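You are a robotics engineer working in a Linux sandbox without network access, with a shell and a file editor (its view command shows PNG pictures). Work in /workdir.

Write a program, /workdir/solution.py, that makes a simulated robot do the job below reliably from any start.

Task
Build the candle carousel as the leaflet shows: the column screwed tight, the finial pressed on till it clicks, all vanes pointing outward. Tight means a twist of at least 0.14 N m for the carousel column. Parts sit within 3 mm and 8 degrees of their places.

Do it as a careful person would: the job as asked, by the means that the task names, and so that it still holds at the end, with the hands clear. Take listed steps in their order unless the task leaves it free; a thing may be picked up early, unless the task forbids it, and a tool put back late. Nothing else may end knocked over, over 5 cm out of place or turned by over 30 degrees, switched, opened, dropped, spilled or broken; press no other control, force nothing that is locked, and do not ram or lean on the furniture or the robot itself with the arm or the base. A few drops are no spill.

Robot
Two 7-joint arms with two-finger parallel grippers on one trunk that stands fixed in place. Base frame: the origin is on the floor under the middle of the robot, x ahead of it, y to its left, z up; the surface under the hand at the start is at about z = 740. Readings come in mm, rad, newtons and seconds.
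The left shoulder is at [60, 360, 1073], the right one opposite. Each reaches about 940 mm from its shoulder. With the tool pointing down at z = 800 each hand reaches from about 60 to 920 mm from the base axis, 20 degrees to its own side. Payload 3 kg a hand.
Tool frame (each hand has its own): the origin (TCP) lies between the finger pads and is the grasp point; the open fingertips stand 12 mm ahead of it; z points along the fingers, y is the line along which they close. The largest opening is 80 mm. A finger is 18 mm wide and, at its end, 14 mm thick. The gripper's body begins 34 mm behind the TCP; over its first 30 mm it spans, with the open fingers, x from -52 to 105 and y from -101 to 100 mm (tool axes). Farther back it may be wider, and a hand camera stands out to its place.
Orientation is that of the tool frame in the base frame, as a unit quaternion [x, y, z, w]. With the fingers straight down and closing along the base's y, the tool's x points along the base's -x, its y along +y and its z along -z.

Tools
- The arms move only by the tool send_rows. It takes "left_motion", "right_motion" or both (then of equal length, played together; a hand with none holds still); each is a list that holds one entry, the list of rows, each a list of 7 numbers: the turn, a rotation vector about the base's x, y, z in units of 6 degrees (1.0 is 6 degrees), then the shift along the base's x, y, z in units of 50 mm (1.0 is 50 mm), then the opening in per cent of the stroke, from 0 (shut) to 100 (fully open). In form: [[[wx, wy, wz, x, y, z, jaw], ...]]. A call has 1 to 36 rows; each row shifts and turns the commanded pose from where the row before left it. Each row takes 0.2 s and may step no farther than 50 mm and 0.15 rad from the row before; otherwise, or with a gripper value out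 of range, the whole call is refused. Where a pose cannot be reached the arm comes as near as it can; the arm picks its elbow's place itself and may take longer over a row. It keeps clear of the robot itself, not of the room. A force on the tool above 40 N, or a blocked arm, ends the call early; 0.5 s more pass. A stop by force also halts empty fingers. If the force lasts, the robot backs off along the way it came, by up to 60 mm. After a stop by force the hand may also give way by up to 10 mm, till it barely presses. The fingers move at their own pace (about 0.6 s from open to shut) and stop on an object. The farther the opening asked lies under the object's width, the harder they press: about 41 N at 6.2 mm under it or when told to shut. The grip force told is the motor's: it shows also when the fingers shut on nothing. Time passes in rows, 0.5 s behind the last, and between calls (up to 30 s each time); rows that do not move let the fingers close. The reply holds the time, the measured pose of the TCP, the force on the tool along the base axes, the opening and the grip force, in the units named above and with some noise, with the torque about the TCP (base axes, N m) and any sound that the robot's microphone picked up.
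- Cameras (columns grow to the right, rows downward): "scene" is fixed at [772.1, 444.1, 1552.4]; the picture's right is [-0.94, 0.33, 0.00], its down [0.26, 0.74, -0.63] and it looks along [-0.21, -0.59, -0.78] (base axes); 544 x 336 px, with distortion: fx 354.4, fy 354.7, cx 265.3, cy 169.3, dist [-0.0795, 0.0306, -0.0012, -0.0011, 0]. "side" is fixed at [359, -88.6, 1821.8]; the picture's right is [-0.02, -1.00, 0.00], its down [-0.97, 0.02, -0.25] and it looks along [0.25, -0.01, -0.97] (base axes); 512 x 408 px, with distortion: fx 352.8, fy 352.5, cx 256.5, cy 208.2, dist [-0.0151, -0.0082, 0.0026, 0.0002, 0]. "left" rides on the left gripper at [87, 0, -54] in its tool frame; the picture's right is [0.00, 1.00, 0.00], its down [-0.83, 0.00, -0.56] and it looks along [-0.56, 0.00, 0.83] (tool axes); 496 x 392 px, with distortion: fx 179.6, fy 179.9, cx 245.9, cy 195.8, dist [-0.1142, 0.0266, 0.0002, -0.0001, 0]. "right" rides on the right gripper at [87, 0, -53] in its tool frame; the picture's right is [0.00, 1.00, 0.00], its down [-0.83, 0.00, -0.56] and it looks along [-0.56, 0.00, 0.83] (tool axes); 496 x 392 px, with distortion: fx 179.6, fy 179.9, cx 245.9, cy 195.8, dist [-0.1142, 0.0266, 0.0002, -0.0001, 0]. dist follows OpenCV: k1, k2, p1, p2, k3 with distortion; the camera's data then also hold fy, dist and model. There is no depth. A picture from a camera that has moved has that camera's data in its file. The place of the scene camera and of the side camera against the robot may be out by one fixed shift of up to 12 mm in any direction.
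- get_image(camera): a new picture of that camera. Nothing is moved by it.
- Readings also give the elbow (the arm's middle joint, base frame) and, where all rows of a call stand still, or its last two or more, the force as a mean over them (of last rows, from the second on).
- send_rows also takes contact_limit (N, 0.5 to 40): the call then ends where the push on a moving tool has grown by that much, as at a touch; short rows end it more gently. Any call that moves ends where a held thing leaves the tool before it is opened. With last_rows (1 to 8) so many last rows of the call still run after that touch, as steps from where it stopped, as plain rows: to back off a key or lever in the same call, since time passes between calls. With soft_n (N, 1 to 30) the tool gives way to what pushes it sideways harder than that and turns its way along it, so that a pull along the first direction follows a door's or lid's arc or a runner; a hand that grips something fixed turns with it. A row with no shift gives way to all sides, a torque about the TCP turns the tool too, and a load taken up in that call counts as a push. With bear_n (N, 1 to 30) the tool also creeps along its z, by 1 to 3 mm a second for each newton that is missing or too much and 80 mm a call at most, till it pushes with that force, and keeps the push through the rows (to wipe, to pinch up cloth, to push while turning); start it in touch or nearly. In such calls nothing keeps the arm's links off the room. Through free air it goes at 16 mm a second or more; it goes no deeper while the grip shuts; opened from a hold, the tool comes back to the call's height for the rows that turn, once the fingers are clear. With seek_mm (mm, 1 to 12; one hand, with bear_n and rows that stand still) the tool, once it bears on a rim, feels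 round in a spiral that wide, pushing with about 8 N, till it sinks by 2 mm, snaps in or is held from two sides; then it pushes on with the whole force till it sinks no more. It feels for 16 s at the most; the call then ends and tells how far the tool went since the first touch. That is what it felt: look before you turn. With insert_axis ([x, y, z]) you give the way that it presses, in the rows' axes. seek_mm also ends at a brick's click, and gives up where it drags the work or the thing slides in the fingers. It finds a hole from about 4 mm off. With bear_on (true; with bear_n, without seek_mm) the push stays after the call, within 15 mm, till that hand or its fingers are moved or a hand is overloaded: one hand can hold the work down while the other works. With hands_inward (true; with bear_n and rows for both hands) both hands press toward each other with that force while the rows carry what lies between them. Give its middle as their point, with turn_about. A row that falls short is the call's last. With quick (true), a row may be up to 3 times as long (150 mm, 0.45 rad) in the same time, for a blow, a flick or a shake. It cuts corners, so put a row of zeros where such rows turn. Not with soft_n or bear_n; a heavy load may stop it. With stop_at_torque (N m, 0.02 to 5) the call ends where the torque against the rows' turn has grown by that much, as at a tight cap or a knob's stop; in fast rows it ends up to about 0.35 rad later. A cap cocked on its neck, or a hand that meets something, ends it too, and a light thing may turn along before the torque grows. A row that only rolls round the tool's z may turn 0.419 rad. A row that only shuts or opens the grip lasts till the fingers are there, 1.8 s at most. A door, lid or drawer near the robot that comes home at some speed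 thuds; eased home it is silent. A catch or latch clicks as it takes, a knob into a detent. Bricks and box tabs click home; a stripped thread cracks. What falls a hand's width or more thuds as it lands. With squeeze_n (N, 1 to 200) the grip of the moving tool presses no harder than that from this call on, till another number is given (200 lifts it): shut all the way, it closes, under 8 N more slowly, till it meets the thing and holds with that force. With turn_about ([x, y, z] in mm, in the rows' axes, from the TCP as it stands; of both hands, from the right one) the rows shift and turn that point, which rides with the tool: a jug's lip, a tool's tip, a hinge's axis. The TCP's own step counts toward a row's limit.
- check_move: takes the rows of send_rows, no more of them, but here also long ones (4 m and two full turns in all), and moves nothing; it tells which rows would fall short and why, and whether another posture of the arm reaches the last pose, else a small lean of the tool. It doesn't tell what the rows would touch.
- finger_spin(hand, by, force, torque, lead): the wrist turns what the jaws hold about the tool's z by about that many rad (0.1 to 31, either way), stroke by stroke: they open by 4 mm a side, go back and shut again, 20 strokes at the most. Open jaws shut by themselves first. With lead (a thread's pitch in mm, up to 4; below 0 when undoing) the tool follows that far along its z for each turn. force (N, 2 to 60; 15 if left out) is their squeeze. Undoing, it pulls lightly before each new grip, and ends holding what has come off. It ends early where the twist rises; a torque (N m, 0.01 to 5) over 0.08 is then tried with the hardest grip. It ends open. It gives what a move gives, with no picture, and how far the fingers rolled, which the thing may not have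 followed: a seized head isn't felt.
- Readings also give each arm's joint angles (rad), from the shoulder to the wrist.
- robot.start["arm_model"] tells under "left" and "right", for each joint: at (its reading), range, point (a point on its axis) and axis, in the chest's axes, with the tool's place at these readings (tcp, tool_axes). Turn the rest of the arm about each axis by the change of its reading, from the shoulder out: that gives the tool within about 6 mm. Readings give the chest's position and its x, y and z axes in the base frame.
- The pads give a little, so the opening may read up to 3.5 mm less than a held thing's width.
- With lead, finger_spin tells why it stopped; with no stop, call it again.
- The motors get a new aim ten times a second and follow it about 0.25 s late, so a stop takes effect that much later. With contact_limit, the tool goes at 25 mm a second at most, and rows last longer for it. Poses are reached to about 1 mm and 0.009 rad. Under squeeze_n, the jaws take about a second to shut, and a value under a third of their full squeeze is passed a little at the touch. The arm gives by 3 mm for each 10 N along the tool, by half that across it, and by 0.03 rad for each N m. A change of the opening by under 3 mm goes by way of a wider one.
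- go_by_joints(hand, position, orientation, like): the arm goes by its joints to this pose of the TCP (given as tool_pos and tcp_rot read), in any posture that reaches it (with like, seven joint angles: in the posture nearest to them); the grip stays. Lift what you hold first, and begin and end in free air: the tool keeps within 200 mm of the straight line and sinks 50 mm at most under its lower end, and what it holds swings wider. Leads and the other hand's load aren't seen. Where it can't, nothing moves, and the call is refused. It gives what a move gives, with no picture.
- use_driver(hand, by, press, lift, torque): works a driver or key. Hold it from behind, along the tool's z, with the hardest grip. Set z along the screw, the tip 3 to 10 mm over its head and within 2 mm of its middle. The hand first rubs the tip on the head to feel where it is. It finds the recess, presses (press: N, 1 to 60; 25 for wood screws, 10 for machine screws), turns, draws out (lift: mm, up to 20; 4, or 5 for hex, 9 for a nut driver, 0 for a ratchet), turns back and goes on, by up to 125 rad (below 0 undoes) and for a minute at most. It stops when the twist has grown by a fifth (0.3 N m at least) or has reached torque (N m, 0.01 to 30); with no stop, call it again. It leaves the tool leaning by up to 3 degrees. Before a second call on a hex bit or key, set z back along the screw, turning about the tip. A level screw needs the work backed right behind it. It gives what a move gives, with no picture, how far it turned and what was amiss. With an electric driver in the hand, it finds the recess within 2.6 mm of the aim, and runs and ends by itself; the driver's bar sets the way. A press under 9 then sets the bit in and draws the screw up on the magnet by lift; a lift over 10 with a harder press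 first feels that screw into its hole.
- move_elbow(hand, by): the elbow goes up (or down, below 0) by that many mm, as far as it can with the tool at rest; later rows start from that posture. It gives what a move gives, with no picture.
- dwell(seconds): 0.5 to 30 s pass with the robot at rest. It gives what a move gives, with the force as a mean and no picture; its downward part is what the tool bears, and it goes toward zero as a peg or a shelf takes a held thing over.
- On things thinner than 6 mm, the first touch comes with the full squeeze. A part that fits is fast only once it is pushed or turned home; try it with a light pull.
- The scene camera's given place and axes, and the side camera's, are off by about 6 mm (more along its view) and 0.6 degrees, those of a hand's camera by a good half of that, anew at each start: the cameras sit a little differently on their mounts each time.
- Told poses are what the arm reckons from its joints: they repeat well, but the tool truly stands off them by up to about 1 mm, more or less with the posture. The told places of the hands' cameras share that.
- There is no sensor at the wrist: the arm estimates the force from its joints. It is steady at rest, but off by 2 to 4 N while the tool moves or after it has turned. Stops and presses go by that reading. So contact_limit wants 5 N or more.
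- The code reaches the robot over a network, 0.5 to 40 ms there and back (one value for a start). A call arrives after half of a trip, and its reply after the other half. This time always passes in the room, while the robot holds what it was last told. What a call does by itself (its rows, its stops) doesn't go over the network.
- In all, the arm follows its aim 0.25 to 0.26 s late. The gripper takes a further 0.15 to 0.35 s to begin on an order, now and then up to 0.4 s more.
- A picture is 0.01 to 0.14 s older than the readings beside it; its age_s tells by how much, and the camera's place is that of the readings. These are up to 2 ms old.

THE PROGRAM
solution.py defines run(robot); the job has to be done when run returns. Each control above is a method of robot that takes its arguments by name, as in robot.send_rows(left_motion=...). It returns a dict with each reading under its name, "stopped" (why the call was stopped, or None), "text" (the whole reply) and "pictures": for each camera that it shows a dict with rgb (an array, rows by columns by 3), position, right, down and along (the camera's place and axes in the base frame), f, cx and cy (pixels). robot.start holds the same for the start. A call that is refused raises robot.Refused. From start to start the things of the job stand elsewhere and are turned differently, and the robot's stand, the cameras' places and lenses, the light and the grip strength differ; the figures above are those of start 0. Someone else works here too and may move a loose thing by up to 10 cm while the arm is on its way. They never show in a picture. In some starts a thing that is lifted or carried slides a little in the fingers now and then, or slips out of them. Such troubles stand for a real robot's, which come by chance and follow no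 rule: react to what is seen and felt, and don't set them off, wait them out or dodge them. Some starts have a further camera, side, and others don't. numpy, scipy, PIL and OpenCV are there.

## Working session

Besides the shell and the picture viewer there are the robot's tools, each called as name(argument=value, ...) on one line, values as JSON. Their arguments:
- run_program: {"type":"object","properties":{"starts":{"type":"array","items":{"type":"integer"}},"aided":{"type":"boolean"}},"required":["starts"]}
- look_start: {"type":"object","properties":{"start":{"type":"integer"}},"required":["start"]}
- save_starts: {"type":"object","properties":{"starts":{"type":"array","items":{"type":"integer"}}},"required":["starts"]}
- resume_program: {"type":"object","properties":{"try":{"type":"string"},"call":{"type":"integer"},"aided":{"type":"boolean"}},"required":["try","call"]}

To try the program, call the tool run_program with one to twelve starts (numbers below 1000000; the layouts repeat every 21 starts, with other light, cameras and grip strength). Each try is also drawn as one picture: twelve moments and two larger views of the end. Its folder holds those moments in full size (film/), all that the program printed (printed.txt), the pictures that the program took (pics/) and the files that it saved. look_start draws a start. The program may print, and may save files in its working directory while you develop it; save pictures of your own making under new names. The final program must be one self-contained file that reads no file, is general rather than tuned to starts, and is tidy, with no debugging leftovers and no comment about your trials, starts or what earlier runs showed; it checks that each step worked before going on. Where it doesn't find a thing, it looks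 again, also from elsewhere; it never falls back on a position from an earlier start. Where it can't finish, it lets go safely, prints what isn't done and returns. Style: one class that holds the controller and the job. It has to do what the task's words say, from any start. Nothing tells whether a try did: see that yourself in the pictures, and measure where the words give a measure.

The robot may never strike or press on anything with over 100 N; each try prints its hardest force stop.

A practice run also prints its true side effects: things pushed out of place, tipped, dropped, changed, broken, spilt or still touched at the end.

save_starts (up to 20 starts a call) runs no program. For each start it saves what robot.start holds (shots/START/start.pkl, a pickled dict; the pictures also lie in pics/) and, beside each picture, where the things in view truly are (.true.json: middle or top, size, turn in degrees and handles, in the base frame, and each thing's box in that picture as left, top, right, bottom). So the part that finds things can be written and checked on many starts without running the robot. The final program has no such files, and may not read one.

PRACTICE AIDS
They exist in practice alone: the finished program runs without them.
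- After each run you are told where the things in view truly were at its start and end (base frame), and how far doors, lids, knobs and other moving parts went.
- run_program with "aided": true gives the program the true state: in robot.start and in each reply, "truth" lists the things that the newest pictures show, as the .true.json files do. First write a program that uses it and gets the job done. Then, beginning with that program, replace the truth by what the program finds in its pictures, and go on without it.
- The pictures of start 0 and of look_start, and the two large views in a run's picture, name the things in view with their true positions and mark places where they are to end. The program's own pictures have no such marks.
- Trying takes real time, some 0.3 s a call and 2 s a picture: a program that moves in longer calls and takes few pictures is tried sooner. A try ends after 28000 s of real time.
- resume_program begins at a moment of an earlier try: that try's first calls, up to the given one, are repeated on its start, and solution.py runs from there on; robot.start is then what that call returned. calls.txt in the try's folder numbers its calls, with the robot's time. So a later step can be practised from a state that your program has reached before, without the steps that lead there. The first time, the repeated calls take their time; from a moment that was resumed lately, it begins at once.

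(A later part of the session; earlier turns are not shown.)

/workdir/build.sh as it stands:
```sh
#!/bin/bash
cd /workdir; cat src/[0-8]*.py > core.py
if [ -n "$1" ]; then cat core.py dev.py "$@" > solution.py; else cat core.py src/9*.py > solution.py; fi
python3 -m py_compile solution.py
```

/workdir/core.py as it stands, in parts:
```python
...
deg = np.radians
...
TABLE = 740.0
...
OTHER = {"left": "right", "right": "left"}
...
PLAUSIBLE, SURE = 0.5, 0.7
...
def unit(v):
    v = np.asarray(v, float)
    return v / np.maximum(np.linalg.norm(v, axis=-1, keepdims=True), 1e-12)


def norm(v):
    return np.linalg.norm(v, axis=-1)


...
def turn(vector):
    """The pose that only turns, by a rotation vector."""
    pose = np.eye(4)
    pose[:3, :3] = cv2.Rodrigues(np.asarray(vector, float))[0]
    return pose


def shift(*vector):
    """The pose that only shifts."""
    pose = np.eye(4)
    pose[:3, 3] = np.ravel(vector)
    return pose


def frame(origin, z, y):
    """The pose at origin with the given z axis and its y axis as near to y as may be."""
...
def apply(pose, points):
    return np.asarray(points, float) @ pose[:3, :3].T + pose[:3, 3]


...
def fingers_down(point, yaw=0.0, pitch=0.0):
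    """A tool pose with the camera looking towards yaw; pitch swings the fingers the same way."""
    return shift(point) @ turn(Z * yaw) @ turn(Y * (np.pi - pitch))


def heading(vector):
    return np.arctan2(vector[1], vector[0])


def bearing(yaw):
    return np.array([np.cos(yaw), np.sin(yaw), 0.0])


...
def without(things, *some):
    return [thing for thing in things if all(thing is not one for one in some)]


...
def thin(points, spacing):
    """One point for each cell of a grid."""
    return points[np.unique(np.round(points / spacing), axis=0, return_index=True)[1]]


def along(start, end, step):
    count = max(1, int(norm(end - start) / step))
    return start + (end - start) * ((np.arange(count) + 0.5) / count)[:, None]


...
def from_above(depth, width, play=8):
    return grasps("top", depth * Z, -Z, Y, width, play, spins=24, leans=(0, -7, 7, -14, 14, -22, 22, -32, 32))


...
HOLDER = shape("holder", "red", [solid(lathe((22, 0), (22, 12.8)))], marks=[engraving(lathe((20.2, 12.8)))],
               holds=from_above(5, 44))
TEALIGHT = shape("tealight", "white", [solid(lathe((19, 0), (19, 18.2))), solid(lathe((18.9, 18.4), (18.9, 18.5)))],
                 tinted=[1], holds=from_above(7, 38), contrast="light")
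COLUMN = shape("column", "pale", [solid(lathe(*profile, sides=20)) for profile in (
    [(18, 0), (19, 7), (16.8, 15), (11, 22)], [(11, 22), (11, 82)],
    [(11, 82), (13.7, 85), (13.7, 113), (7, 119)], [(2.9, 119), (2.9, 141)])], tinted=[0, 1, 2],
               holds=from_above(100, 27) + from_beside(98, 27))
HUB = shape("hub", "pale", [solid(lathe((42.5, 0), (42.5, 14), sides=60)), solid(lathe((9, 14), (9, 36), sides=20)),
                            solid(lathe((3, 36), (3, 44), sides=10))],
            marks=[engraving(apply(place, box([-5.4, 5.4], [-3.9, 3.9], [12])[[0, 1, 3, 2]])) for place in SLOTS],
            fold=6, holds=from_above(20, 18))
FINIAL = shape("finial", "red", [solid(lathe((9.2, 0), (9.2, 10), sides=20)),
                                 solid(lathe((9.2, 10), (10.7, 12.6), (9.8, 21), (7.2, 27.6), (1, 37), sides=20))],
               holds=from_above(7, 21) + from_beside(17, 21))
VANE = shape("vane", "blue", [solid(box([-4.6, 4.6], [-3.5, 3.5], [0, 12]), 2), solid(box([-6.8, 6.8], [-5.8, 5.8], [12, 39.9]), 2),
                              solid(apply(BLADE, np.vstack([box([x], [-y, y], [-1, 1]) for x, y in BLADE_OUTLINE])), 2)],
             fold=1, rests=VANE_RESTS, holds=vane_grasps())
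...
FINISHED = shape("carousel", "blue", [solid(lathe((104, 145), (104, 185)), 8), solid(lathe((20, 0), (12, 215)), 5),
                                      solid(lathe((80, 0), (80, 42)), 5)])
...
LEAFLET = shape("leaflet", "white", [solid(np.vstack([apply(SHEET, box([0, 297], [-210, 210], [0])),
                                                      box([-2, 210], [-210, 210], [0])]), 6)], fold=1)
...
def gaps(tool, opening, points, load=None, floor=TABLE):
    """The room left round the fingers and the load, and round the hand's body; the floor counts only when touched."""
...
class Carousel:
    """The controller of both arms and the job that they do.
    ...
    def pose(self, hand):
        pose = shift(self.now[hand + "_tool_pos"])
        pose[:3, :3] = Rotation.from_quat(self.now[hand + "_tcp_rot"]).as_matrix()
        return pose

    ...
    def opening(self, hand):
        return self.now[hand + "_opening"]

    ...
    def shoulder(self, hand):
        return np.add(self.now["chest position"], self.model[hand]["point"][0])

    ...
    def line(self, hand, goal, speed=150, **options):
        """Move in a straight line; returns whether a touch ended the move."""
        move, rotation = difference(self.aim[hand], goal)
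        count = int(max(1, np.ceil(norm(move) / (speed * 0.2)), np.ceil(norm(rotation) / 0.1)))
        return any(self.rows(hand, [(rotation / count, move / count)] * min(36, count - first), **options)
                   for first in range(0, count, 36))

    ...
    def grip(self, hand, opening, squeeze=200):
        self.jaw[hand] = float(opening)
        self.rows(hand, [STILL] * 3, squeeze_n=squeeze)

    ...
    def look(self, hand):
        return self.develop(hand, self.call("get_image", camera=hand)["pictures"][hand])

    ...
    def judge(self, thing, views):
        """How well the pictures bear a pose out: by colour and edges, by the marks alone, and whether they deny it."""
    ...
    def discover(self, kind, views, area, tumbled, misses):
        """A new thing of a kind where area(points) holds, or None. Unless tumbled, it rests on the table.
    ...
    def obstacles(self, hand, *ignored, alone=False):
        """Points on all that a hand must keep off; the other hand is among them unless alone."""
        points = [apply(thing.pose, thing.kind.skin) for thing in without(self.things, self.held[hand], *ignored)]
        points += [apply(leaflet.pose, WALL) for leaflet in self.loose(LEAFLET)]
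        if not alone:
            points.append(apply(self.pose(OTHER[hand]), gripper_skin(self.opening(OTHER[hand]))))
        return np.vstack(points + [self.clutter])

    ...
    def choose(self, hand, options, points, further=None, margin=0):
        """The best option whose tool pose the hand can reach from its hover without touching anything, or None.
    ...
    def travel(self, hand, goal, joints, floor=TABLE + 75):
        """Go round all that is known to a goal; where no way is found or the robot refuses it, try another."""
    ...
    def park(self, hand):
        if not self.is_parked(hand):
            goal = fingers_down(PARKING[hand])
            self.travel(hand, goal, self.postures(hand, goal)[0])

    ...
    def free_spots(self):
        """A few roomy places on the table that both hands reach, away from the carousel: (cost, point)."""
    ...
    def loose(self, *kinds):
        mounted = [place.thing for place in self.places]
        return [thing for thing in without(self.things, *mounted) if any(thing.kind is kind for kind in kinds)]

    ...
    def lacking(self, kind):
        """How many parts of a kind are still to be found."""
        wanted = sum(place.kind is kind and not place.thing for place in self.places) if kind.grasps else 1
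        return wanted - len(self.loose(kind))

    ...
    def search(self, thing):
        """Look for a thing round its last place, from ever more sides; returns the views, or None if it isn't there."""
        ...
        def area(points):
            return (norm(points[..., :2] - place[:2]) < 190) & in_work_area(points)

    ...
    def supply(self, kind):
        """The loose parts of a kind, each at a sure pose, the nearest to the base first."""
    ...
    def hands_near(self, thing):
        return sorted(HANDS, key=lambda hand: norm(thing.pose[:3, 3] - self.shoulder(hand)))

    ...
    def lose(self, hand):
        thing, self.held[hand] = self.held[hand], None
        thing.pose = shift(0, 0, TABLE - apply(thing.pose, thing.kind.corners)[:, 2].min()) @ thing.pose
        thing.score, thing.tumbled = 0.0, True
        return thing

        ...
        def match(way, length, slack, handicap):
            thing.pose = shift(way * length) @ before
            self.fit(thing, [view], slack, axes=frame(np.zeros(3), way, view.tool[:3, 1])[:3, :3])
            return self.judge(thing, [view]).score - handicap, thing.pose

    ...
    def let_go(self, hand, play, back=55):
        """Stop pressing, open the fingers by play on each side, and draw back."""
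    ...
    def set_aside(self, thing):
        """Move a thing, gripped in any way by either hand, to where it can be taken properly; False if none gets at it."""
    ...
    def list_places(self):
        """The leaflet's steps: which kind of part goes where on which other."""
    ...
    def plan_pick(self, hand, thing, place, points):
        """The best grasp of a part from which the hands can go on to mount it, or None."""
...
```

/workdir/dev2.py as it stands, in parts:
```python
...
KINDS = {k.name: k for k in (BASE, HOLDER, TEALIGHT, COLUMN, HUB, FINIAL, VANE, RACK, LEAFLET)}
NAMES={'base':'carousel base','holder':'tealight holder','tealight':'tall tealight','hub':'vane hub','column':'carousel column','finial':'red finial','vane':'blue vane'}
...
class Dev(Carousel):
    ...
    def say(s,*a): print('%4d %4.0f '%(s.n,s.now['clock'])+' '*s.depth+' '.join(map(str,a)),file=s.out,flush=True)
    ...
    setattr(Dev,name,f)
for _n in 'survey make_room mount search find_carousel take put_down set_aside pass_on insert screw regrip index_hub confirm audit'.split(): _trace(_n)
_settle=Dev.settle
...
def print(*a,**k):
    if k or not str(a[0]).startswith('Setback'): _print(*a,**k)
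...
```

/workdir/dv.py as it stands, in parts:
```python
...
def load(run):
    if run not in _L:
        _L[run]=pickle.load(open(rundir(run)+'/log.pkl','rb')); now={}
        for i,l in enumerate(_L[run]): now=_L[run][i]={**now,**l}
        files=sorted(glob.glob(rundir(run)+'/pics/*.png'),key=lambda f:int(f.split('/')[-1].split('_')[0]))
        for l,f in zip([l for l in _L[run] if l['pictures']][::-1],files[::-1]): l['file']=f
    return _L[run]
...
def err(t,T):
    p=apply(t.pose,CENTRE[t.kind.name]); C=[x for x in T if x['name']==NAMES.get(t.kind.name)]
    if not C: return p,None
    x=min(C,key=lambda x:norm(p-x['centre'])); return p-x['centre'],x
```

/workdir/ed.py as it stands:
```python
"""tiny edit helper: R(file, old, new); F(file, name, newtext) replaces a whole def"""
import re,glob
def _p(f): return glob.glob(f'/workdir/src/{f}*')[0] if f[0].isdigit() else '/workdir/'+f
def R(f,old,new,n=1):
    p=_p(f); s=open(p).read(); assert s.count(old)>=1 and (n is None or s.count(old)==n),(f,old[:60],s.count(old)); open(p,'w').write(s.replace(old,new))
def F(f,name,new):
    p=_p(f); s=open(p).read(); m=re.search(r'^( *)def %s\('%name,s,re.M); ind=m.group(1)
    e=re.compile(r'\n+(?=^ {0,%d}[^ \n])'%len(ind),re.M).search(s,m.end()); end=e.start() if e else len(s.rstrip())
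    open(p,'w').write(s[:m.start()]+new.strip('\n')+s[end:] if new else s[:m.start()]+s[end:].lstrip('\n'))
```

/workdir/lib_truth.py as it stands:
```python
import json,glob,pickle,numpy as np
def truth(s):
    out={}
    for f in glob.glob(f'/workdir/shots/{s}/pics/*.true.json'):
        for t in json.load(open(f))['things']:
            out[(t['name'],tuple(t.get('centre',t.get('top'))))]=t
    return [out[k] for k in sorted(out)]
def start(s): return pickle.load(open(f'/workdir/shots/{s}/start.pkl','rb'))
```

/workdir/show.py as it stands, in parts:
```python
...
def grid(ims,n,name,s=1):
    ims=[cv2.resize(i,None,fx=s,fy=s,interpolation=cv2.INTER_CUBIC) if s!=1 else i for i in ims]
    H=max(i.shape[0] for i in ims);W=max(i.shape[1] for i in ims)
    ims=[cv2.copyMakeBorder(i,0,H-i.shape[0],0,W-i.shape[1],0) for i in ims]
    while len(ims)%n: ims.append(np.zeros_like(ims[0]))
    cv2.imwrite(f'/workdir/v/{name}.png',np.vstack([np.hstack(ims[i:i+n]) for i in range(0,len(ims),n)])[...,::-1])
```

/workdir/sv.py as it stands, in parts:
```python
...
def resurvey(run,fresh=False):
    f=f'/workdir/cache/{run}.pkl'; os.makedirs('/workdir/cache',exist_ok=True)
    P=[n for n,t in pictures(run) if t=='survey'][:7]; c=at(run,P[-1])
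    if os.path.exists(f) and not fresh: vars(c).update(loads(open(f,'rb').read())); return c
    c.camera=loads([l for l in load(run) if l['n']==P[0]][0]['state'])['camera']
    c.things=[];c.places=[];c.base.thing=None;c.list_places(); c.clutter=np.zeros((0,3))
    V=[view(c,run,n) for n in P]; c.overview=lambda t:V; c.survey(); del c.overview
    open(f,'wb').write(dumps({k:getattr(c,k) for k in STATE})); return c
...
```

```bash
cd /workdir && cat mk.py && python3 - <<'E'
from ed import *
R('50','''    def pass_on(self, giver, role):''','''    def draw_near(self, thing):
        """Slide a lying vane that no grasp fits towards a shoulder, with the shut fingers on its post; False if it can't be."""
        if thing.kind is not VANE or abs(thing.pose[2, 1]) < 0.9:
            return False
        skin = apply(thing.pose, VANE.skin)
        for hand in self.hands_near(thing):
            others = KDTree(self.obstacles(hand, thing, alone=True))
            inward = heading(self.shoulder(hand) - thing.pose[:3, 3])
            ways = [length * bearing(inward + deg(aside)) for length in (45, 25) for aside in (0, -35, 35, -70, 70)]
            ways = [way for way in ways if others.query(skin + along(way / 4, way, 5)[:, None])[0].min() > 5]
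            options = []
            for (rank, way), (z, half), yaw, lean, roll in itertools.product(
                    enumerate(ways[:3]), [(26, 6), (17, 6), (35, 6), (6, 3.7)], range(-40, 41, 20), (15, 30, 40), (1, -1)):
                top = apply(thing.pose, z * Z) + (half + 2) * Z
                tool = fingers_down(top, inward + np.pi + deg(yaw), deg(lean)) @ shift(9, 0, -12) @ turn(Z * np.pi * (roll < 0))
                options.append(Record(tool=tool, hover=shift(0, 0, 30) @ tool, opening=0, way=way,
                                      cost=rank / 2 + abs(z - 24) / 10))

            def slides(option):
                return 0 if min(gaps(shift(option.way) @ option.tool, 0, others.data)) > 0 else None

            if option := self.choose(hand, options, self.obstacles(hand, alone=True), slides):
                self.park(OTHER[hand])
                self.grip(hand, 0)
                self.travel(hand, option.hover, option.joints)
                self.busy[hand], thing.score = True, 0.0
                self.line(hand, shift(0, 0, -4) @ option.tool, 15, contact_limit=6)
                self.line(hand, shift(option.way) @ self.aim[hand], 20, bear_n=5, insert_axis=[0, 0, -1])
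                self.line(hand, shift(0, 0, 30) @ self.pose(hand), 40)
                self.busy[hand] = False
                return True
        return False

    def pass_on(self, giver, role):''')
R('60','''            if any(map(self.set_aside, parts)):''','''            if any(map(self.set_aside, parts)) or any(map(self.draw_near, parts)):''')

# gather / borne / tall clutter
F('40','gather','''
    def gather(self, kind, views):
        """Find the things of a kind that are lacking, the best matches first; failing that, note where they may be."""
        wanted, found, doubtful = self.lacking(kind), [], []
        for tumbled in (False, True) if kind.grasps else (False,):
            misses = []
            while (sum(tumbled or thing.score > SURE for thing in found) < wanted and len(found) < wanted + 3
                   and (thing := self.discover(kind, views, in_work_area, tumbled, misses))):
                found.append(thing)
                self.things.append(thing)
            doubtful += misses
        self.things = without(self.things, *sorted(found, key=lambda thing: -thing.score)[wanted:])
        for thing in sorted(doubtful, key=lambda thing: -thing.score):
            middles = [apply(other.pose, kind.middle) for other in [thing] + self.loose(kind)]
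            if self.lacking(kind) > 0 and thing.score > 0.25 and np.sum(norm(middles - middles[0]) < 40) == 1:
                self.things.append(thing)
''')
R('20','''            if known or not area(middle) or apply(thing.pose, kind.corners)[:, 2].min() < TABLE - 4:''','''            if known or not area(middle) or not self.is_borne(thing):''')
R('20','''    def best_match(self''','''    def is_borne(self, thing):
        """Whether a thing would lie on the table or on something known, and not in the air or in the table."""
        skin = apply(thing.pose, thing.kind.skin)
        others = [apply(other.pose, other.kind.skin) for other in without(self.things, thing, *self.loose(LEAFLET))]
        height = skin[:, 2].min() - TABLE
        return height > -4 and (height < 8 or any(KDTree(points).query(skin)[0].min() < 12 for points in others))

    def best_match(self''')
R('40','''            same.score = self.judge(same, views).score
''','''            same.score = self.judge(same, views).score * self.is_borne(same)
''')
R('20','''        return grid[:, :, 1:][filled[..., 1:]]''','''        bulky = cv2.morphologyEx(np.uint8(filled[..., -1]), cv2.MORPH_OPEN, np.ones((4, 4), np.uint8)) > 0
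        walls = grid[bulky & (grid[..., 0].T[-1].T < np.inf), -1]
        return grid[:, :, 1:][filled[..., 1:]]''')
R('20','''        bulky = cv2.morphologyEx(np.uint8(filled[..., -1]), cv2.MORPH_OPEN, np.ones((4, 4), np.uint8)) > 0
        walls = grid[bulky & (grid[..., 0].T[-1].T < np.inf), -1]
        return grid[:, :, 1:][filled[..., 1:]]''','''        bulky = cv2.morphologyEx(np.uint8(filled[..., -1]), cv2.MORPH_OPEN, np.ones((4, 4), np.uint8)) > 0
        above = thin(grid[bulky, -1], 20) + np.arange(30, 200, 30)[:, None, None] * Z
        return np.vstack([grid[:, :, 1:][filled[..., 1:]], *above])''')
R('20','''returns points in all that stands on it, where no view sees through to the table."""''','''returns points in all that stands on it, where no view sees through to the table.

        What is bulky and reaches the top of the grid is taken to be tall.
        """''')
E
sed -i "s/for _n in 'survey make_room/for _n in 'draw_near survey make_room/" dev2.py; ./build.sh; cat > a.py <<'E'
from sv import *
for s in (3,9,17,18,19,20,25,29,33,34,35,37):
    run='023_start%d'%s
    t0=time.time(); c=resurvey(run,True); T=truth(s%21); tall=c.clutter[c.clutter[:,2]>900]
    print(run,'%.0fs'%(time.time()-t0),'lack',{k.name:c.lacking(k) for k in KINDS.values() if c.lacking(k)},'tall',len(tall),tall[tall[:,1]<300][:,:2][::40].tolist())
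    for t in c.things:
        if t.kind.name in NAMES:
            e,x=err(t,T)
            if norm(e)>3.5 or t.score<.6: print('   ',t.kind.name,apply(t.pose,t.kind.middle).round(),'%.2f'%t.score,'T'*t.tumbled,e)
E
time python3 a.py
```

```text
"""mk.py [-r RUN CALL] [-s 'stop expr'] [-n setbacks] [extra.py]: dev build"""
import sys,os,pickle,glob,base64,zlib
os.system('cd /workdir; cat src/[0-8]*.py > core.py')
a=sys.argv[1:]; out=open('/workdir/core.py').read()+open('/workdir/dev2.py').read()
while a:
    x=a.pop(0)
    if x=='-r':
        run,n=a.pop(0),int(a.pop(0)); S=pickle.load(open(sorted(glob.glob(f'/workdir/runs/{run}*/snaps.pkl'),key=len)[0],'rb'))
        out+='RESUME=(%d,%r)\n'%(n,base64.b64encode(zlib.compress(S[n])))
    elif x=='-s': out+='def STOP(s,place): return %s\n'%a.pop(0)
    elif x=='-n': out+='SETBACKS=%s\n'%a.pop(0)
    else: out+=open(x).read()
open('/workdir/solution.py','w').write(out); compile(out,'s','exec')
023_start3 33s lack {} tall 231 []
    vane [ 679. -342.  751.] 0.47  [-16.76 -14.19 -14.27]
    vane [ 677. -295.  765.] 0.34  [-18.59  33.38   0.  ]
023_start9 16s lack {} tall 258 []
023_start17 30s lack {} tall 255 []
    vane [ 654. -516.  751.] 0.50  [ -1.     3.49 -14.29]
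023_start18 23s lack {} tall 369 []
    vane [ 757. -601.  751.] 0.60  [  4.25  -0.98 -12.29]
023_start19 24s lack {} tall 258 []
    vane [ 834. -157.  751.] 0.64  [ 5.06 -3.23 -0.28]
023_start20 32s lack {} tall 396 []
    holder [ 782. -111.  746.] 0.93  [ 2.65 -2.25  0.54]
    tealight [759.  39. 759.] 0.90  [ 3.33 -1.68  0.57]
023_start25 18s lack {} tall 333 []
023_start29 27s lack {} tall 198 []
023_start33 14s lack {} tall 318 []
023_start34 22s lack {} tall 240 []
023_start35 17s lack {} tall 324 []
023_start37 14s lack {} tall 252 []
real	4m33.204s
user	4m25.601s
sys	0m7.011s
```

```bash
cd /workdir && python3 - <<'E'
from ed import *
F('60','make_room','''
    def make_room(self):
        """Set aside the vanes that the finished carousel would shut in."""
        finished = apply(self.base.thing.pose, FINISHED.skin)
        gone = self.loose(HOLDER, TEALIGHT, COLUMN, HUB, FINIAL)
        for thing in self.supply(VANE):
            points = np.vstack([self.obstacles("right", *gone, alone=True), finished])
            near = norm(thing.pose[:2, 3] - self.base.thing.pose[:2, 3]) < 330
            if near and not self.plan_pick("right", thing, None, points):
                self.set_aside(thing)
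''')
E
./build.sh; python3 - <<'E'
from dv import *
import os
for d in sorted(glob.glob('runs/0[12][0-9]_start*')):
    if not os.path.exists(d+'/trace.txt') or not os.path.exists(d+'/log.pkl'): continue
    ev=[(int(l.split()[0]),l.split('the ')[1].split()[0]) for l in open(d+'/trace.txt') if 'slipped out' in l]
    if not ev: continue
    L=pickle.load(open(d+'/log.pkl','rb'))
    for n,k in ev:
        b=[l for l in L if l['n']==n-1][0]; e=[l for l in L if l['n']==n][0]
        h=e['args'].get('hand') or e['args'].get('camera') or ('left' if 'left_motion' in e['args'] else 'right')
        full=[l for l in L if l['n']<=n and h+'_tool_pos' in l]
        later=[l for l in L if n<l['n']<n+12 and 'truth' in l and l['control']=='get_image']
        T=[(x['centre'],x.get('tilt')) for x in (later[-1]['truth'] if later else []) if x['name']==NAMES[k] and x['centre'][2]<890]
        print(d[5:],n,k,e['control'],np.round(full[-2][h+'_tool_pos']),np.round(full[-1][h+'_tool_pos']),T if k!='vane' else '')
E
```

```text
018_start0 77 holder go_by_joints [727. 149. 811.] [ 557. -201.  828.] [([557.0, -100.0, 766.0], 0), ([691.0, 3.0, 746.0], 0), ([645.0, -150.0, 766.0], 0)]
021_start0 105 holder send_rows [ 644. -150.  828.] [ 644. -149.  823.] [([584.0, 177.0, 746.0], 0), ([728.0, 150.0, 746.0], 0), ([646.0, -150.0, 766.0], 0)]
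021_start0 419 hub go_by_joints [ 534. -353.  947.] [ 534. -353.  947.] [([540.0, -359.0, 762.0], 0)]
021_start5 119 holder send_rows [629. -63. 757.] [629. -63. 782.] [([612.0, -218.0, 766.0], 0), ([628.0, -64.0, 746.0], 0), ([698.0, -270.0, 766.0], 0)]
021_start8 521 vane go_by_joints [ 522. -157.  916.] [637. -80. 947.] 
022_start15 159 tealight send_rows [ 566. -139.  835.] [ 565. -138.  835.] [([561.0, -41.0, 749.0], 0), ([663.0, -164.0, 772.0], 0), ([753.0, 147.0, 749.0], 0)]
022_start15 612 vane go_by_joints [450.  95. 852.] [451.  94. 854.] 
022_start15 856 vane get_image [377.  31. 858.] [380.  35. 855.] 
022_start3 44 vane go_by_joints [ 643. -305.  880.] [ 643. -170.  867.] 
022_start3 470 holder go_by_joints [383. 216. 814.] [ 559. -152.  826.] [([645.0, -150.0, 766.0], 0), ([559.0, -100.0, 766.0], 0), ([408.0, 195.0, 746.0], 0)]
022_start3 1042 vane go_by_joints [456. 130. 823.] [455.  98. 823.] 
022_start3 1216 vane get_image [448. 133. 859.] [450. 135. 855.] 
022_start3 1388 vane go_by_joints [ 719. -227.  836.] [ 708. -148.  972.] 
022_start5 710 vane go_by_joints [ 598. -603.  890.] [ 382. -117. 1032.] 
022_start5 862 vane go_by_joints [ 853. -677. 1003.] [ 787. -353.  997.] 
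022_start8 852 vane go_by_joints [378.  22. 858.] [388.  14. 857.] 
023_start9 516 vane go_by_joints [440.  80. 815.] [412.  67. 824.] 
```

```bash
cd /workdir && python3 - <<'E'
from ed import *
F('06','from_beside','''
def from_below(depth, width):
    return grasps("bottom", depth * Z, Z, Y, width, spins=24, leans=(0, -14, 14), cost=2)


def from_beside(height, width):
    return [grasp for shallow in (0, 2)
            for grasp in grasps("side", (shallow - min(8.5, width / 2 - 3), 0, height), -X, Y, width, spins=24, sides=(1, -1),
                                leans=(0, -20, 20), cost=2 + shallow / 2)]
''')
R('06','holds=from_above(5, 44))','holds=from_above(5, 44) + from_below(7.8, 44) + from_beside(6.4, 44))')
R('06','holds=from_above(7, 38), contrast','holds=from_above(7, 38) + from_below(11.5, 38) + from_beside(9, 38), contrast')
R('06','from_beside(98, 27)','from_beside(60, 22)')
R('06','''fold=6, holds=from_above(20, 18))''','''fold=6, holds=from_above(20, 18) + grasps("rim", (26, 0, 7), -X, Z, 14, spins=24, sides=(1, -1), leans=(0, -20, 20), cost=2))''')
R('06','''def stands_in_hand(hold):''','''def layings(kind, hold, width):
    """How a hand with this hold can lay a thing on the table: (cost, pose). A flat thing falls upright from a slant."""
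    ways = [(0, rest) for rest in kind.rests[:2]]
    if kind.fold != 1 and np.ptp(kind.corners[:, 2]) < np.ptp(kind.corners[:, 0]):
        ways.append((2, turn(unit(np.cross(Z, hold[:3, 2])) * deg(52))))
    ways = [(cost, grounded(kind, attitude)) for cost, attitude in ways]
    return [(cost, pose) for cost, pose in ways if min(gaps(pose @ hold, width + 12, np.zeros((0, 3)), floor=0)) >= 0]


def grounded(kind, attitude):
    """A thing in this attitude with its middle above the origin and its lowest point just off the ground."""
    middle = apply(attitude, kind.middle)
    return shift(-middle[0], -middle[1], 2 - apply(attitude, kind.corners)[:, 2].min()) @ attitude


def stands_in_hand(hold):''')
R('50','''        as_held = frame(np.zeros(3), thing.pose[:3, 2], thing.pose[:3, 1])
        options = []
        for cost, attitude in [(0, rest) for rest in thing.kind.rests[:2]] + [(4, as_held)]:
            middle, bottom = apply(attitude, thing.kind.middle), apply(attitude, thing.kind.corners)[:, 2].min()
            for (crowding, spot), yaw in itertools.product(self.free_spots(), deg(np.arange(0, 360, 30))):
                tool = shift(spot) @ turn(Z * yaw) @ shift(-middle[0], -middle[1], 2 - bottom) @ attitude @ thing.hold
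                options.append(Record(tool=tool, hover=shift(0, 0, 25) @ tool, opening=self.opening(hand) + 12,
                                      tumbled=cost > 0, cost=cost + crowding + norm(spot - self.aim[hand][:3, 3]) / 500))
''','''        ways = layings(thing.kind, thing.hold, self.opening(hand)) + [(5, grounded(thing.kind, thing.pose))]
        options = []
        for (cost, pose), (crowding, spot), yaw in itertools.product(ways, self.free_spots(), deg(np.arange(0, 360, 30))):
            tool = shift(spot) @ turn(Z * yaw) @ pose @ thing.hold
            options.append(Record(tool=tool, hover=shift(0, 0, 25) @ tool, opening=self.opening(hand) + 12,
                                  tumbled=cost > 0, cost=cost + crowding + norm(spot - self.aim[hand][:3, 3]) / 500))
''')
R('50','''        for _ in range(4 if thing.kind is VANE else 1):
            grasps =''','''        def laying(option):
            return min([cost for cost, _ in layings(thing.kind, option.grasp.pose, option.grasp.width)], default=3)

        for _ in range(4 if thing.kind is VANE else 1):
            grasps =''')
R('50','''self.choose(hand, options, self.obstacles(hand, alone=True)):
                    self.pick''','''self.choose(hand, options, self.obstacles(hand, alone=True), laying):
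                    self.pick''')
R('60','''        roles = {"left": ["blade"], "right": ["top", "ends"]}[hand] if thing.kind is VANE else ["top", "side", "bottom"]
        grasps = [grasp for grasp in thing.kind.grasps if grasp.role in roles and (thing.kind is not COLUMN or grasp.cost == 0)]
''','''        grasps = thing.kind.grasps
        if thing.kind is VANE:
            grasps = [grasp for grasp in grasps if (grasp.role == "blade") == (hand == "left")]
        if thing.kind is COLUMN:
            grasps = [grasp for grasp in grasps if grasp.role != "top" or grasp.cost == 0]
''')
R('20','''        kind, middle, matches = match.kind, apply(match.pose, match.kind.middle), [(0, match)]
''','''        kind, middle, matches = match.kind, apply(match.pose, match.kind.middle), [(0, match)]
        if kind.fold == 0:
            match.pose = frame(match.pose[:3, 3], match.pose[:3, 2], np.cross(match.pose[:3, 2], Z) + 1e-6 * Y)
''')
E
cat > x_drop.py <<'E'
DROPS={'column':20,'hub':25,'finial':70}
def _places(s):
    Carousel.list_places(s); s.places[:]=[p for p in s.places if p.kind.name in DROPS]; s.pending=dict(DROPS)
Dev.list_places=_places
Dev.audit=lambda s: True
def _far(s):
    far=[t for t in s.loose(VANE) if norm(t.pose[:2,3]-[60,-360])>840]
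    if not far or getattr(s,'did',0): return
    s.did=1; t=far[0]; s.search(t)
    def T(): return [(x['centre'],x['yaw'],x['tilt']) for x in s.now.get('truth',[]) if x['name']=='blue vane' and x['centre'][0]>860]
    pd=s.put_down
    def back(hand):
        s.look(hand); s.say('LIFTED',s.opening(hand),T()); s.line(hand,shift(0,0,-24)@s.aim[hand],15,contact_limit=6); s.let_go(hand,4)
    s.put_down=back
    try: s.say('aside',s.set_aside(t))
    finally: del s.put_down
    t.score=0; s.search(t); s.say(T())
    s.say('drag',s.draw_near(t)); s.search(t); s.say(T())
Dev.make_room=_far
_ins=Dev.insert
def _insert(s,hand,place):
    t=s.held[hand]
    if t.kind.name in s.pending:
        tilt=s.pending.pop(t.kind.name); opts=[]
        for (c,spot),yaw in itertools.product(s.free_spots(),deg(np.arange(0,360,30))):
            tool=fingers_down(spot+(t.hold[2,3]*np.cos(deg(tilt))+(50 if tilt<45 else 90))*Z,yaw,deg(tilt))
            opts.append(Record(tool=tool,hover=tool,opening=80,cost=c+s.random.normal()))
        o=s.choose(hand,opts,s.obstacles(hand)); s.travel(hand,o.tool,o.joints)
        s.lose(hand); s.grip(hand,80); s.say('DROPPED'); raise RuntimeError('injected drop')
    return _ins(s,hand,place)
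Dev.insert=_insert
E
python3 mk.py -n 12 x_drop.py
```

```text
(no output)
```

run_program(starts=[4,8,12,25,1,19], aided=true)

```text
start 4: the program ran to its end; ended at 426 s after 334 calls; force stops 0; side effects: none; picture: runs/024_start4/film.png
truly, at the start (base frame, mm): carousel base middle [687.0, -200.0, 758.0], turned -90.0 degrees; tealight holder middle [528.0, -136.0, 746.0], turned 155.0 degrees; tall tealight middle [818.0, -116.0, 749.0], turned -19.0 degrees; tealight holder middle [494.0, -228.0, 746.0], turned 31.0 degrees; tall tealight middle [716.0, -32.0, 749.0], turned 9.0 degrees; tealight holder middle [597.0, 35.0, 746.0], turned -138.0 degrees; tall tealight middle [737.0, 98.0, 749.0], turned -97.0 degrees; vane hub middle [627.0, -365.0, 762.0], turned -89.0 degrees; blue vane middle [804.0, -635.0, 751.0], turned -102.0 degrees; blue vane middle [828.0, -336.0, 751.0], turned -32.0 degrees; blue vane middle [928.0, -472.0, 751.0], turned -22.0 degrees; blue vane middle [429.0, -525.0, 751.0], turned 146.0 degrees; blue vane middle [536.0, -666.0, 751.0], turned -179.0 degrees; blue vane middle [814.0, -499.0, 765.0], turned -88.0 degrees; carousel column middle [533.0, -347.0, 811.0], turned -30.0 degrees; red finial middle [472.0, -366.0, 758.0], turned -54.0 degrees
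truly, at the end (base frame, mm): carousel base middle [688.0, -201.0, 758.0], turned -92.0 degrees; tealight holder middle [528.0, -136.0, 746.0], turned 155.0 degrees; tall tealight middle [818.0, -116.0, 749.0], turned -19.0 degrees; tealight holder middle [494.0, -228.0, 746.0], turned 31.0 degrees; tall tealight middle [716.0, -32.0, 749.0], turned 9.0 degrees; tealight holder middle [597.0, 35.0, 746.0], turned -138.0 degrees; tall tealight middle [737.0, 98.0, 749.0], turned -97.0 degrees; vane hub middle [688.0, -201.0, 903.0], turned -152.0 degrees; blue vane middle [804.0, -635.0, 751.0], turned -102.0 degrees; blue vane middle [828.0, -336.0, 751.0], turned -32.0 degrees; blue vane middle [928.0, -472.0, 751.0], turned -22.0 degrees; blue vane middle [429.0, -525.0, 751.0], turned 146.0 degrees; blue vane middle [536.0, -666.0, 751.0], turned -179.0 degrees; blue vane middle [814.0, -499.0, 765.0], turned -88.0 degrees; carousel column middle [688.0, -201.0, 835.0], turned -120.0 degrees; red finial middle [688.0, -201.0, 936.0], turned 75.0 degrees
The carousel is built.

start 8: the program ran to its end; ended at 397 s after 302 calls; force stops 0; side effects: none; picture: runs/024_start8/film.png
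truly, at the start (base frame, mm): carousel base middle [774.0, -52.0, 758.0], turned 176.0 degrees; tealight holder middle [530.0, 15.0, 746.0], turned 20.0 degrees; tall tealight middle [636.0, 45.0, 749.0], turned -180.0 degrees; tealight holder middle [830.0, 92.0, 746.0], turned -179.0 degrees; tall tealight middle [529.0, 191.0, 749.0], turned -67.0 degrees; tealight holder middle [506.0, -130.0, 746.0], turned -111.0 degrees; tall tealight middle [688.0, 192.0, 749.0], turned 147.0 degrees; vane hub middle [619.0, -285.0, 762.0], turned -87.0 degrees; blue vane middle [623.0, -399.0, 751.0], turned -138.0 degrees; blue vane middle [653.0, -166.0, 751.0], turned -95.0 degrees; blue vane middle [697.0, -585.0, 751.0], turned 66.0 degrees; blue vane middle [925.0, -497.0, 751.0], turned -52.0 degrees; blue vane middle [813.0, -475.0, 757.0], turned 46.0 degrees; blue vane middle [628.0, -565.0, 751.0], turned -92.0 degrees; carousel column middle [430.0, -222.0, 811.0], turned -171.0 degrees; red finial middle [499.0, -364.0, 758.0], turned -176.0 degrees
truly, at the end (base frame, mm): carousel base middle [775.0, -53.0, 758.0], turned 164.0 degrees; tealight holder middle [530.0, 15.0, 746.0], turned 20.0 degrees; tall tealight middle [636.0, 45.0, 749.0], turned -180.0 degrees; tealight holder middle [830.0, 92.0, 746.0], turned -179.0 degrees; tall tealight middle [529.0, 191.0, 749.0], turned -67.0 degrees; tealight holder middle [506.0, -130.0, 746.0], turned -111.0 degrees; tall tealight middle [688.0, 192.0, 749.0], turned 147.0 degrees; vane hub middle [775.0, -53.0, 903.0], turned 119.0 degrees; blue vane middle [623.0, -399.0, 751.0], turned -138.0 degrees; blue vane middle [653.0, -166.0, 751.0], turned -95.0 degrees; blue vane middle [697.0, -585.0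, 751.0], turned 66.0 degrees; blue vane middle [925.0, -497.0, 751.0], turned -52.0 degrees; blue vane middle [813.0, -475.0, 757.0], turned 46.0 degrees; blue vane middle [628.0, -565.0, 751.0], turned -92.0 degrees; carousel column middle [775.0, -53.0, 835.0], turned -146.0 degrees; red finial middle [775.0, -53.0, 936.0], turned -171.0 degrees
The carousel is built.

start 12: the program ran to its end; ended at 623 s after 437 calls; force stops 0; side effects: none; picture: runs/024_start12/film.png
truly, at the start (base frame, mm): carousel base middle [652.0, -123.0, 758.0], turned -92.0 degrees; tealight holder middle [600.0, 20.0, 746.0], turned -150.0 degrees; tall tealight middle [744.0, 26.0, 749.0], turned 25.0 degrees; tealight holder middle [480.0, -110.0, 746.0], turned -16.0 degrees; tall tealight middle [816.0, -11.0, 749.0], turned 23.0 degrees; tealight holder middle [864.0, 92.0, 746.0], turned -129.0 degrees; tall tealight middle [740.0, 205.0, 749.0], turned 145.0 degrees; vane hub middle [623.0, -298.0, 762.0], turned -170.0 degrees; blue vane middle [391.0, -297.0, 751.0], turned -155.0 degrees; blue vane middle [772.0, -341.0, 765.0], turned -90.0 degrees; blue vane middle [815.0, -135.0, 751.0], turned -130.0 degrees; blue vane middle [661.0, -540.0, 751.0], turned -49.0 degrees; blue vane middle [505.0, -344.0, 751.0], turned 136.0 degrees; blue vane middle [920.0, -494.0, 751.0], turned -126.0 degrees; carousel column middle [570.0, -464.0, 811.0], turned 147.0 degrees; red finial middle [563.0, -530.0, 758.0], turned 82.0 degrees
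truly, at the end (base frame, mm): carousel base middle [652.0, -123.0, 758.0], turned -99.0 degrees; tealight holder middle [600.0, 20.0, 746.0], turned -150.0 degrees; tall tealight middle [744.0, 26.0, 749.0], turned 25.0 degrees; tealight holder middle [480.0, -110.0, 746.0], turned -16.0 degrees; tall tealight middle [816.0, -11.0, 749.0], turned 23.0 degrees; tealight holder middle [864.0, 92.0, 746.0], turned -129.0 degrees; tall tealight middle [740.0, 205.0, 749.0], turned 145.0 degrees; vane hub middle [652.0, -123.0, 903.0], turned 113.0 degrees; blue vane middle [391.0, -297.0, 751.0], turned -155.0 degrees; blue vane middle [772.0, -341.0, 765.0], turned -90.0 degrees; blue vane middle [815.0, -135.0, 751.0], turned -130.0 degrees; blue vane middle [661.0, -540.0, 751.0], turned -49.0 degrees; blue vane middle [505.0, -344.0, 751.0], turned 136.0 degrees; blue vane middle [920.0, -494.0, 751.0], turned -126.0 degrees; carousel column middle [652.0, -123.0, 835.0], turned -169.0 degrees; red finial middle [653.0, -123.0, 936.0], turned 152.0 degrees
The carousel is built.

start 25: the program ran to its end; ended at 463 s after 333 calls; force stops 0; side effects: none; picture: runs/024_start25/film.png
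truly, at the start (base frame, mm): carousel base middle [687.0, -200.0, 758.0], turned -90.0 degrees; tealight holder middle [528.0, -136.0, 746.0], turned 155.0 degrees; tall tealight middle [818.0, -116.0, 749.0], turned -19.0 degrees; tealight holder middle [494.0, -228.0, 746.0], turned 31.0 degrees; tall tealight middle [716.0, -32.0, 749.0], turned 9.0 degrees; tealight holder middle [597.0, 35.0, 746.0], turned -138.0 degrees; tall tealight middle [737.0, 98.0, 749.0], turned -97.0 degrees; vane hub middle [627.0, -365.0, 762.0], turned -89.0 degrees; blue vane middle [804.0, -635.0, 751.0], turned -102.0 degrees; blue vane middle [828.0, -336.0, 751.0], turned -32.0 degrees; blue vane middle [928.0, -472.0, 751.0], turned -22.0 degrees; blue vane middle [429.0, -525.0, 751.0], turned 146.0 degrees; blue vane middle [536.0, -666.0, 751.0], turned -179.0 degrees; blue vane middle [814.0, -499.0, 765.0], turned -88.0 degrees; carousel column middle [533.0, -347.0, 811.0], turned -30.0 degrees; red finial middle [472.0, -366.0, 758.0], turned -54.0 degrees
truly, at the end (base frame, mm): carousel base middle [688.0, -200.0, 758.0], turned -100.0 degrees; tealight holder middle [528.0, -136.0, 746.0], turned 155.0 degrees; tall tealight middle [818.0, -116.0, 749.0], turned -19.0 degrees; tealight holder middle [494.0, -228.0, 746.0], turned 31.0 degrees; tall tealight middle [716.0, -32.0, 749.0], turned 9.0 degrees; tealight holder middle [597.0, 35.0, 746.0], turned -138.0 degrees; tall tealight middle [737.0, 98.0, 749.0], turned -97.0 degrees; vane hub middle [687.0, -200.0, 903.0], turned -86.0 degrees; blue vane middle [804.0, -635.0, 751.0], turned -102.0 degrees; blue vane middle [828.0, -336.0, 751.0], turned -32.0 degrees; blue vane middle [928.0, -472.0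, 751.0], turned -22.0 degrees; blue vane middle [429.0, -525.0, 751.0], turned 146.0 degrees; blue vane middle [536.0, -666.0, 751.0], turned -179.0 degrees; blue vane middle [814.0, -499.0, 765.0], turned -88.0 degrees; carousel column middle [688.0, -200.0, 835.0], turned -160.0 degrees; red finial middle [687.0, -200.0, 937.0], turned 88.0 degrees
The carousel is built.

start 1: the program ran to its end; ended at 396 s after 303 calls; force stops 0; side effects: none; picture: runs/024_start1/film.png
truly, at the start (base frame, mm): carousel base middle [637.0, -150.0, 758.0], turned -90.0 degrees; tealight holder middle [598.0, 0.0, 746.0], turned -124.0 degrees; tall tealight middle [552.0, 130.0, 749.0], turned 86.0 degrees; tealight holder middle [472.0, 63.0, 746.0], turned 93.0 degrees; tall tealight middle [759.0, 16.0, 749.0], turned -71.0 degrees; tealight holder middle [687.0, 88.0, 746.0], turned -15.0 degrees; tall tealight middle [758.0, 158.0, 749.0], turned -46.0 degrees; vane hub middle [398.0, -229.0, 762.0], turned -73.0 degrees; blue vane middle [774.0, -543.0, 751.0], turned 40.0 degrees; blue vane middle [771.0, -257.0, 751.0], turned 178.0 degrees; blue vane middle [774.0, -192.0, 751.0], turned 39.0 degrees; blue vane middle [664.0, -546.0, 751.0], turned 113.0 degrees; blue vane middle [536.0, -304.0, 751.0], turned 150.0 degrees; blue vane middle [610.0, -430.0, 751.0], turned 106.0 degrees; carousel column middle [485.0, -523.0, 811.0], turned -116.0 degrees; red finial middle [597.0, -581.0, 758.0], turned -80.0 degrees
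truly, at the end (base frame, mm): carousel base middle [638.0, -150.0, 758.0], turned -98.0 degrees; tealight holder middle [598.0, 0.0, 746.0], turned -124.0 degrees; tall tealight middle [552.0, 130.0, 749.0], turned 86.0 degrees; tealight holder middle [472.0, 63.0, 746.0], turned 93.0 degrees; tall tealight middle [759.0, 16.0, 749.0], turned -71.0 degrees; tealight holder middle [687.0, 88.0, 746.0], turned -15.0 degrees; tall tealight middle [758.0, 158.0, 749.0], turned -46.0 degrees; vane hub middle [638.0, -150.0, 903.0], turned 82.0 degrees; blue vane middle [774.0, -543.0, 751.0], turned 40.0 degrees; blue vane middle [771.0, -257.0, 751.0], turned 178.0 degrees; blue vane middle [774.0, -192.0, 751.0], turned 39.0 degrees; blue vane middle [664.0, -546.0, 751.0], turned 113.0 degrees; blue vane middle [536.0, -304.0, 751.0], turned 150.0 degrees; blue vane middle [610.0, -430.0, 751.0], turned 106.0 degrees; carousel column middle [638.0, -150.0, 835.0], turned 91.0 degrees; red finial middle [638.0, -150.0, 936.0], turned -43.0 degrees
The carousel is built.

start 19: the program ran to its end; ended at 464 s after 338 calls; force stops 0; side effects: carousel finial is still touched; picture: runs/024_start19/film.png
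truly, at the start (base frame, mm): carousel base middle [687.0, -150.0, 758.0], turned -90.0 degrees; tealight holder middle [493.0, -67.0, 746.0], turned 153.0 degrees; tall tealight middle [792.0, 18.0, 749.0], turned 53.0 degrees; tealight holder middle [798.0, 136.0, 746.0], turned 90.0 degrees; tall tealight middle [705.0, 15.0, 749.0], turned 52.0 degrees; tealight holder middle [514.0, -141.0, 746.0], turned 84.0 degrees; tall tealight middle [688.0, 122.0, 749.0], turned -139.0 degrees; vane hub middle [521.0, -274.0, 762.0], turned -14.0 degrees; blue vane middle [829.0, -154.0, 751.0], turned -119.0 degrees; blue vane middle [748.0, -329.0, 765.0], turned -92.0 degrees; blue vane middle [784.0, -536.0, 751.0], turned -31.0 degrees; blue vane middle [491.0, -390.0, 751.0], turned 176.0 degrees; blue vane middle [583.0, -532.0, 751.0], turned -179.0 degrees; blue vane middle [893.0, -492.0, 751.0], turned -79.0 degrees; carousel column middle [588.0, -395.0, 811.0], turned -21.0 degrees; red finial middle [604.0, -298.0, 758.0], turned 73.0 degrees
truly, at the end (base frame, mm): carousel base middle [688.0, -150.0, 758.0], turned -105.0 degrees; tealight holder middle [493.0, -67.0, 746.0], turned 153.0 degrees; tall tealight middle [792.0, 18.0, 749.0], turned 53.0 degrees; tealight holder middle [798.0, 136.0, 746.0], turned 90.0 degrees; tall tealight middle [705.0, 15.0, 749.0], turned 52.0 degrees; tealight holder middle [514.0, -141.0, 746.0], turned 84.0 degrees; tall tealight middle [688.0, 122.0, 749.0], turned -139.0 degrees; vane hub middle [687.0, -150.0, 903.0], turned 15.0 degrees; blue vane middle [829.0, -154.0, 751.0], turned -119.0 degrees; blue vane middle [748.0, -329.0, 765.0], turned -92.0 degrees; blue vane middle [784.0, -536.0, 751.0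], turned -31.0 degrees; blue vane middle [491.0, -390.0, 751.0], turned 176.0 degrees; blue vane middle [583.0, -532.0, 751.0], turned -179.0 degrees; blue vane middle [893.0, -492.0, 751.0], turned -79.0 degrees; carousel column middle [688.0, -150.0, 835.0], turned 172.0 degrees; red finial middle [402.0, 500.0, 1074.0], turned 109.0 degrees
Not done: finial.
```

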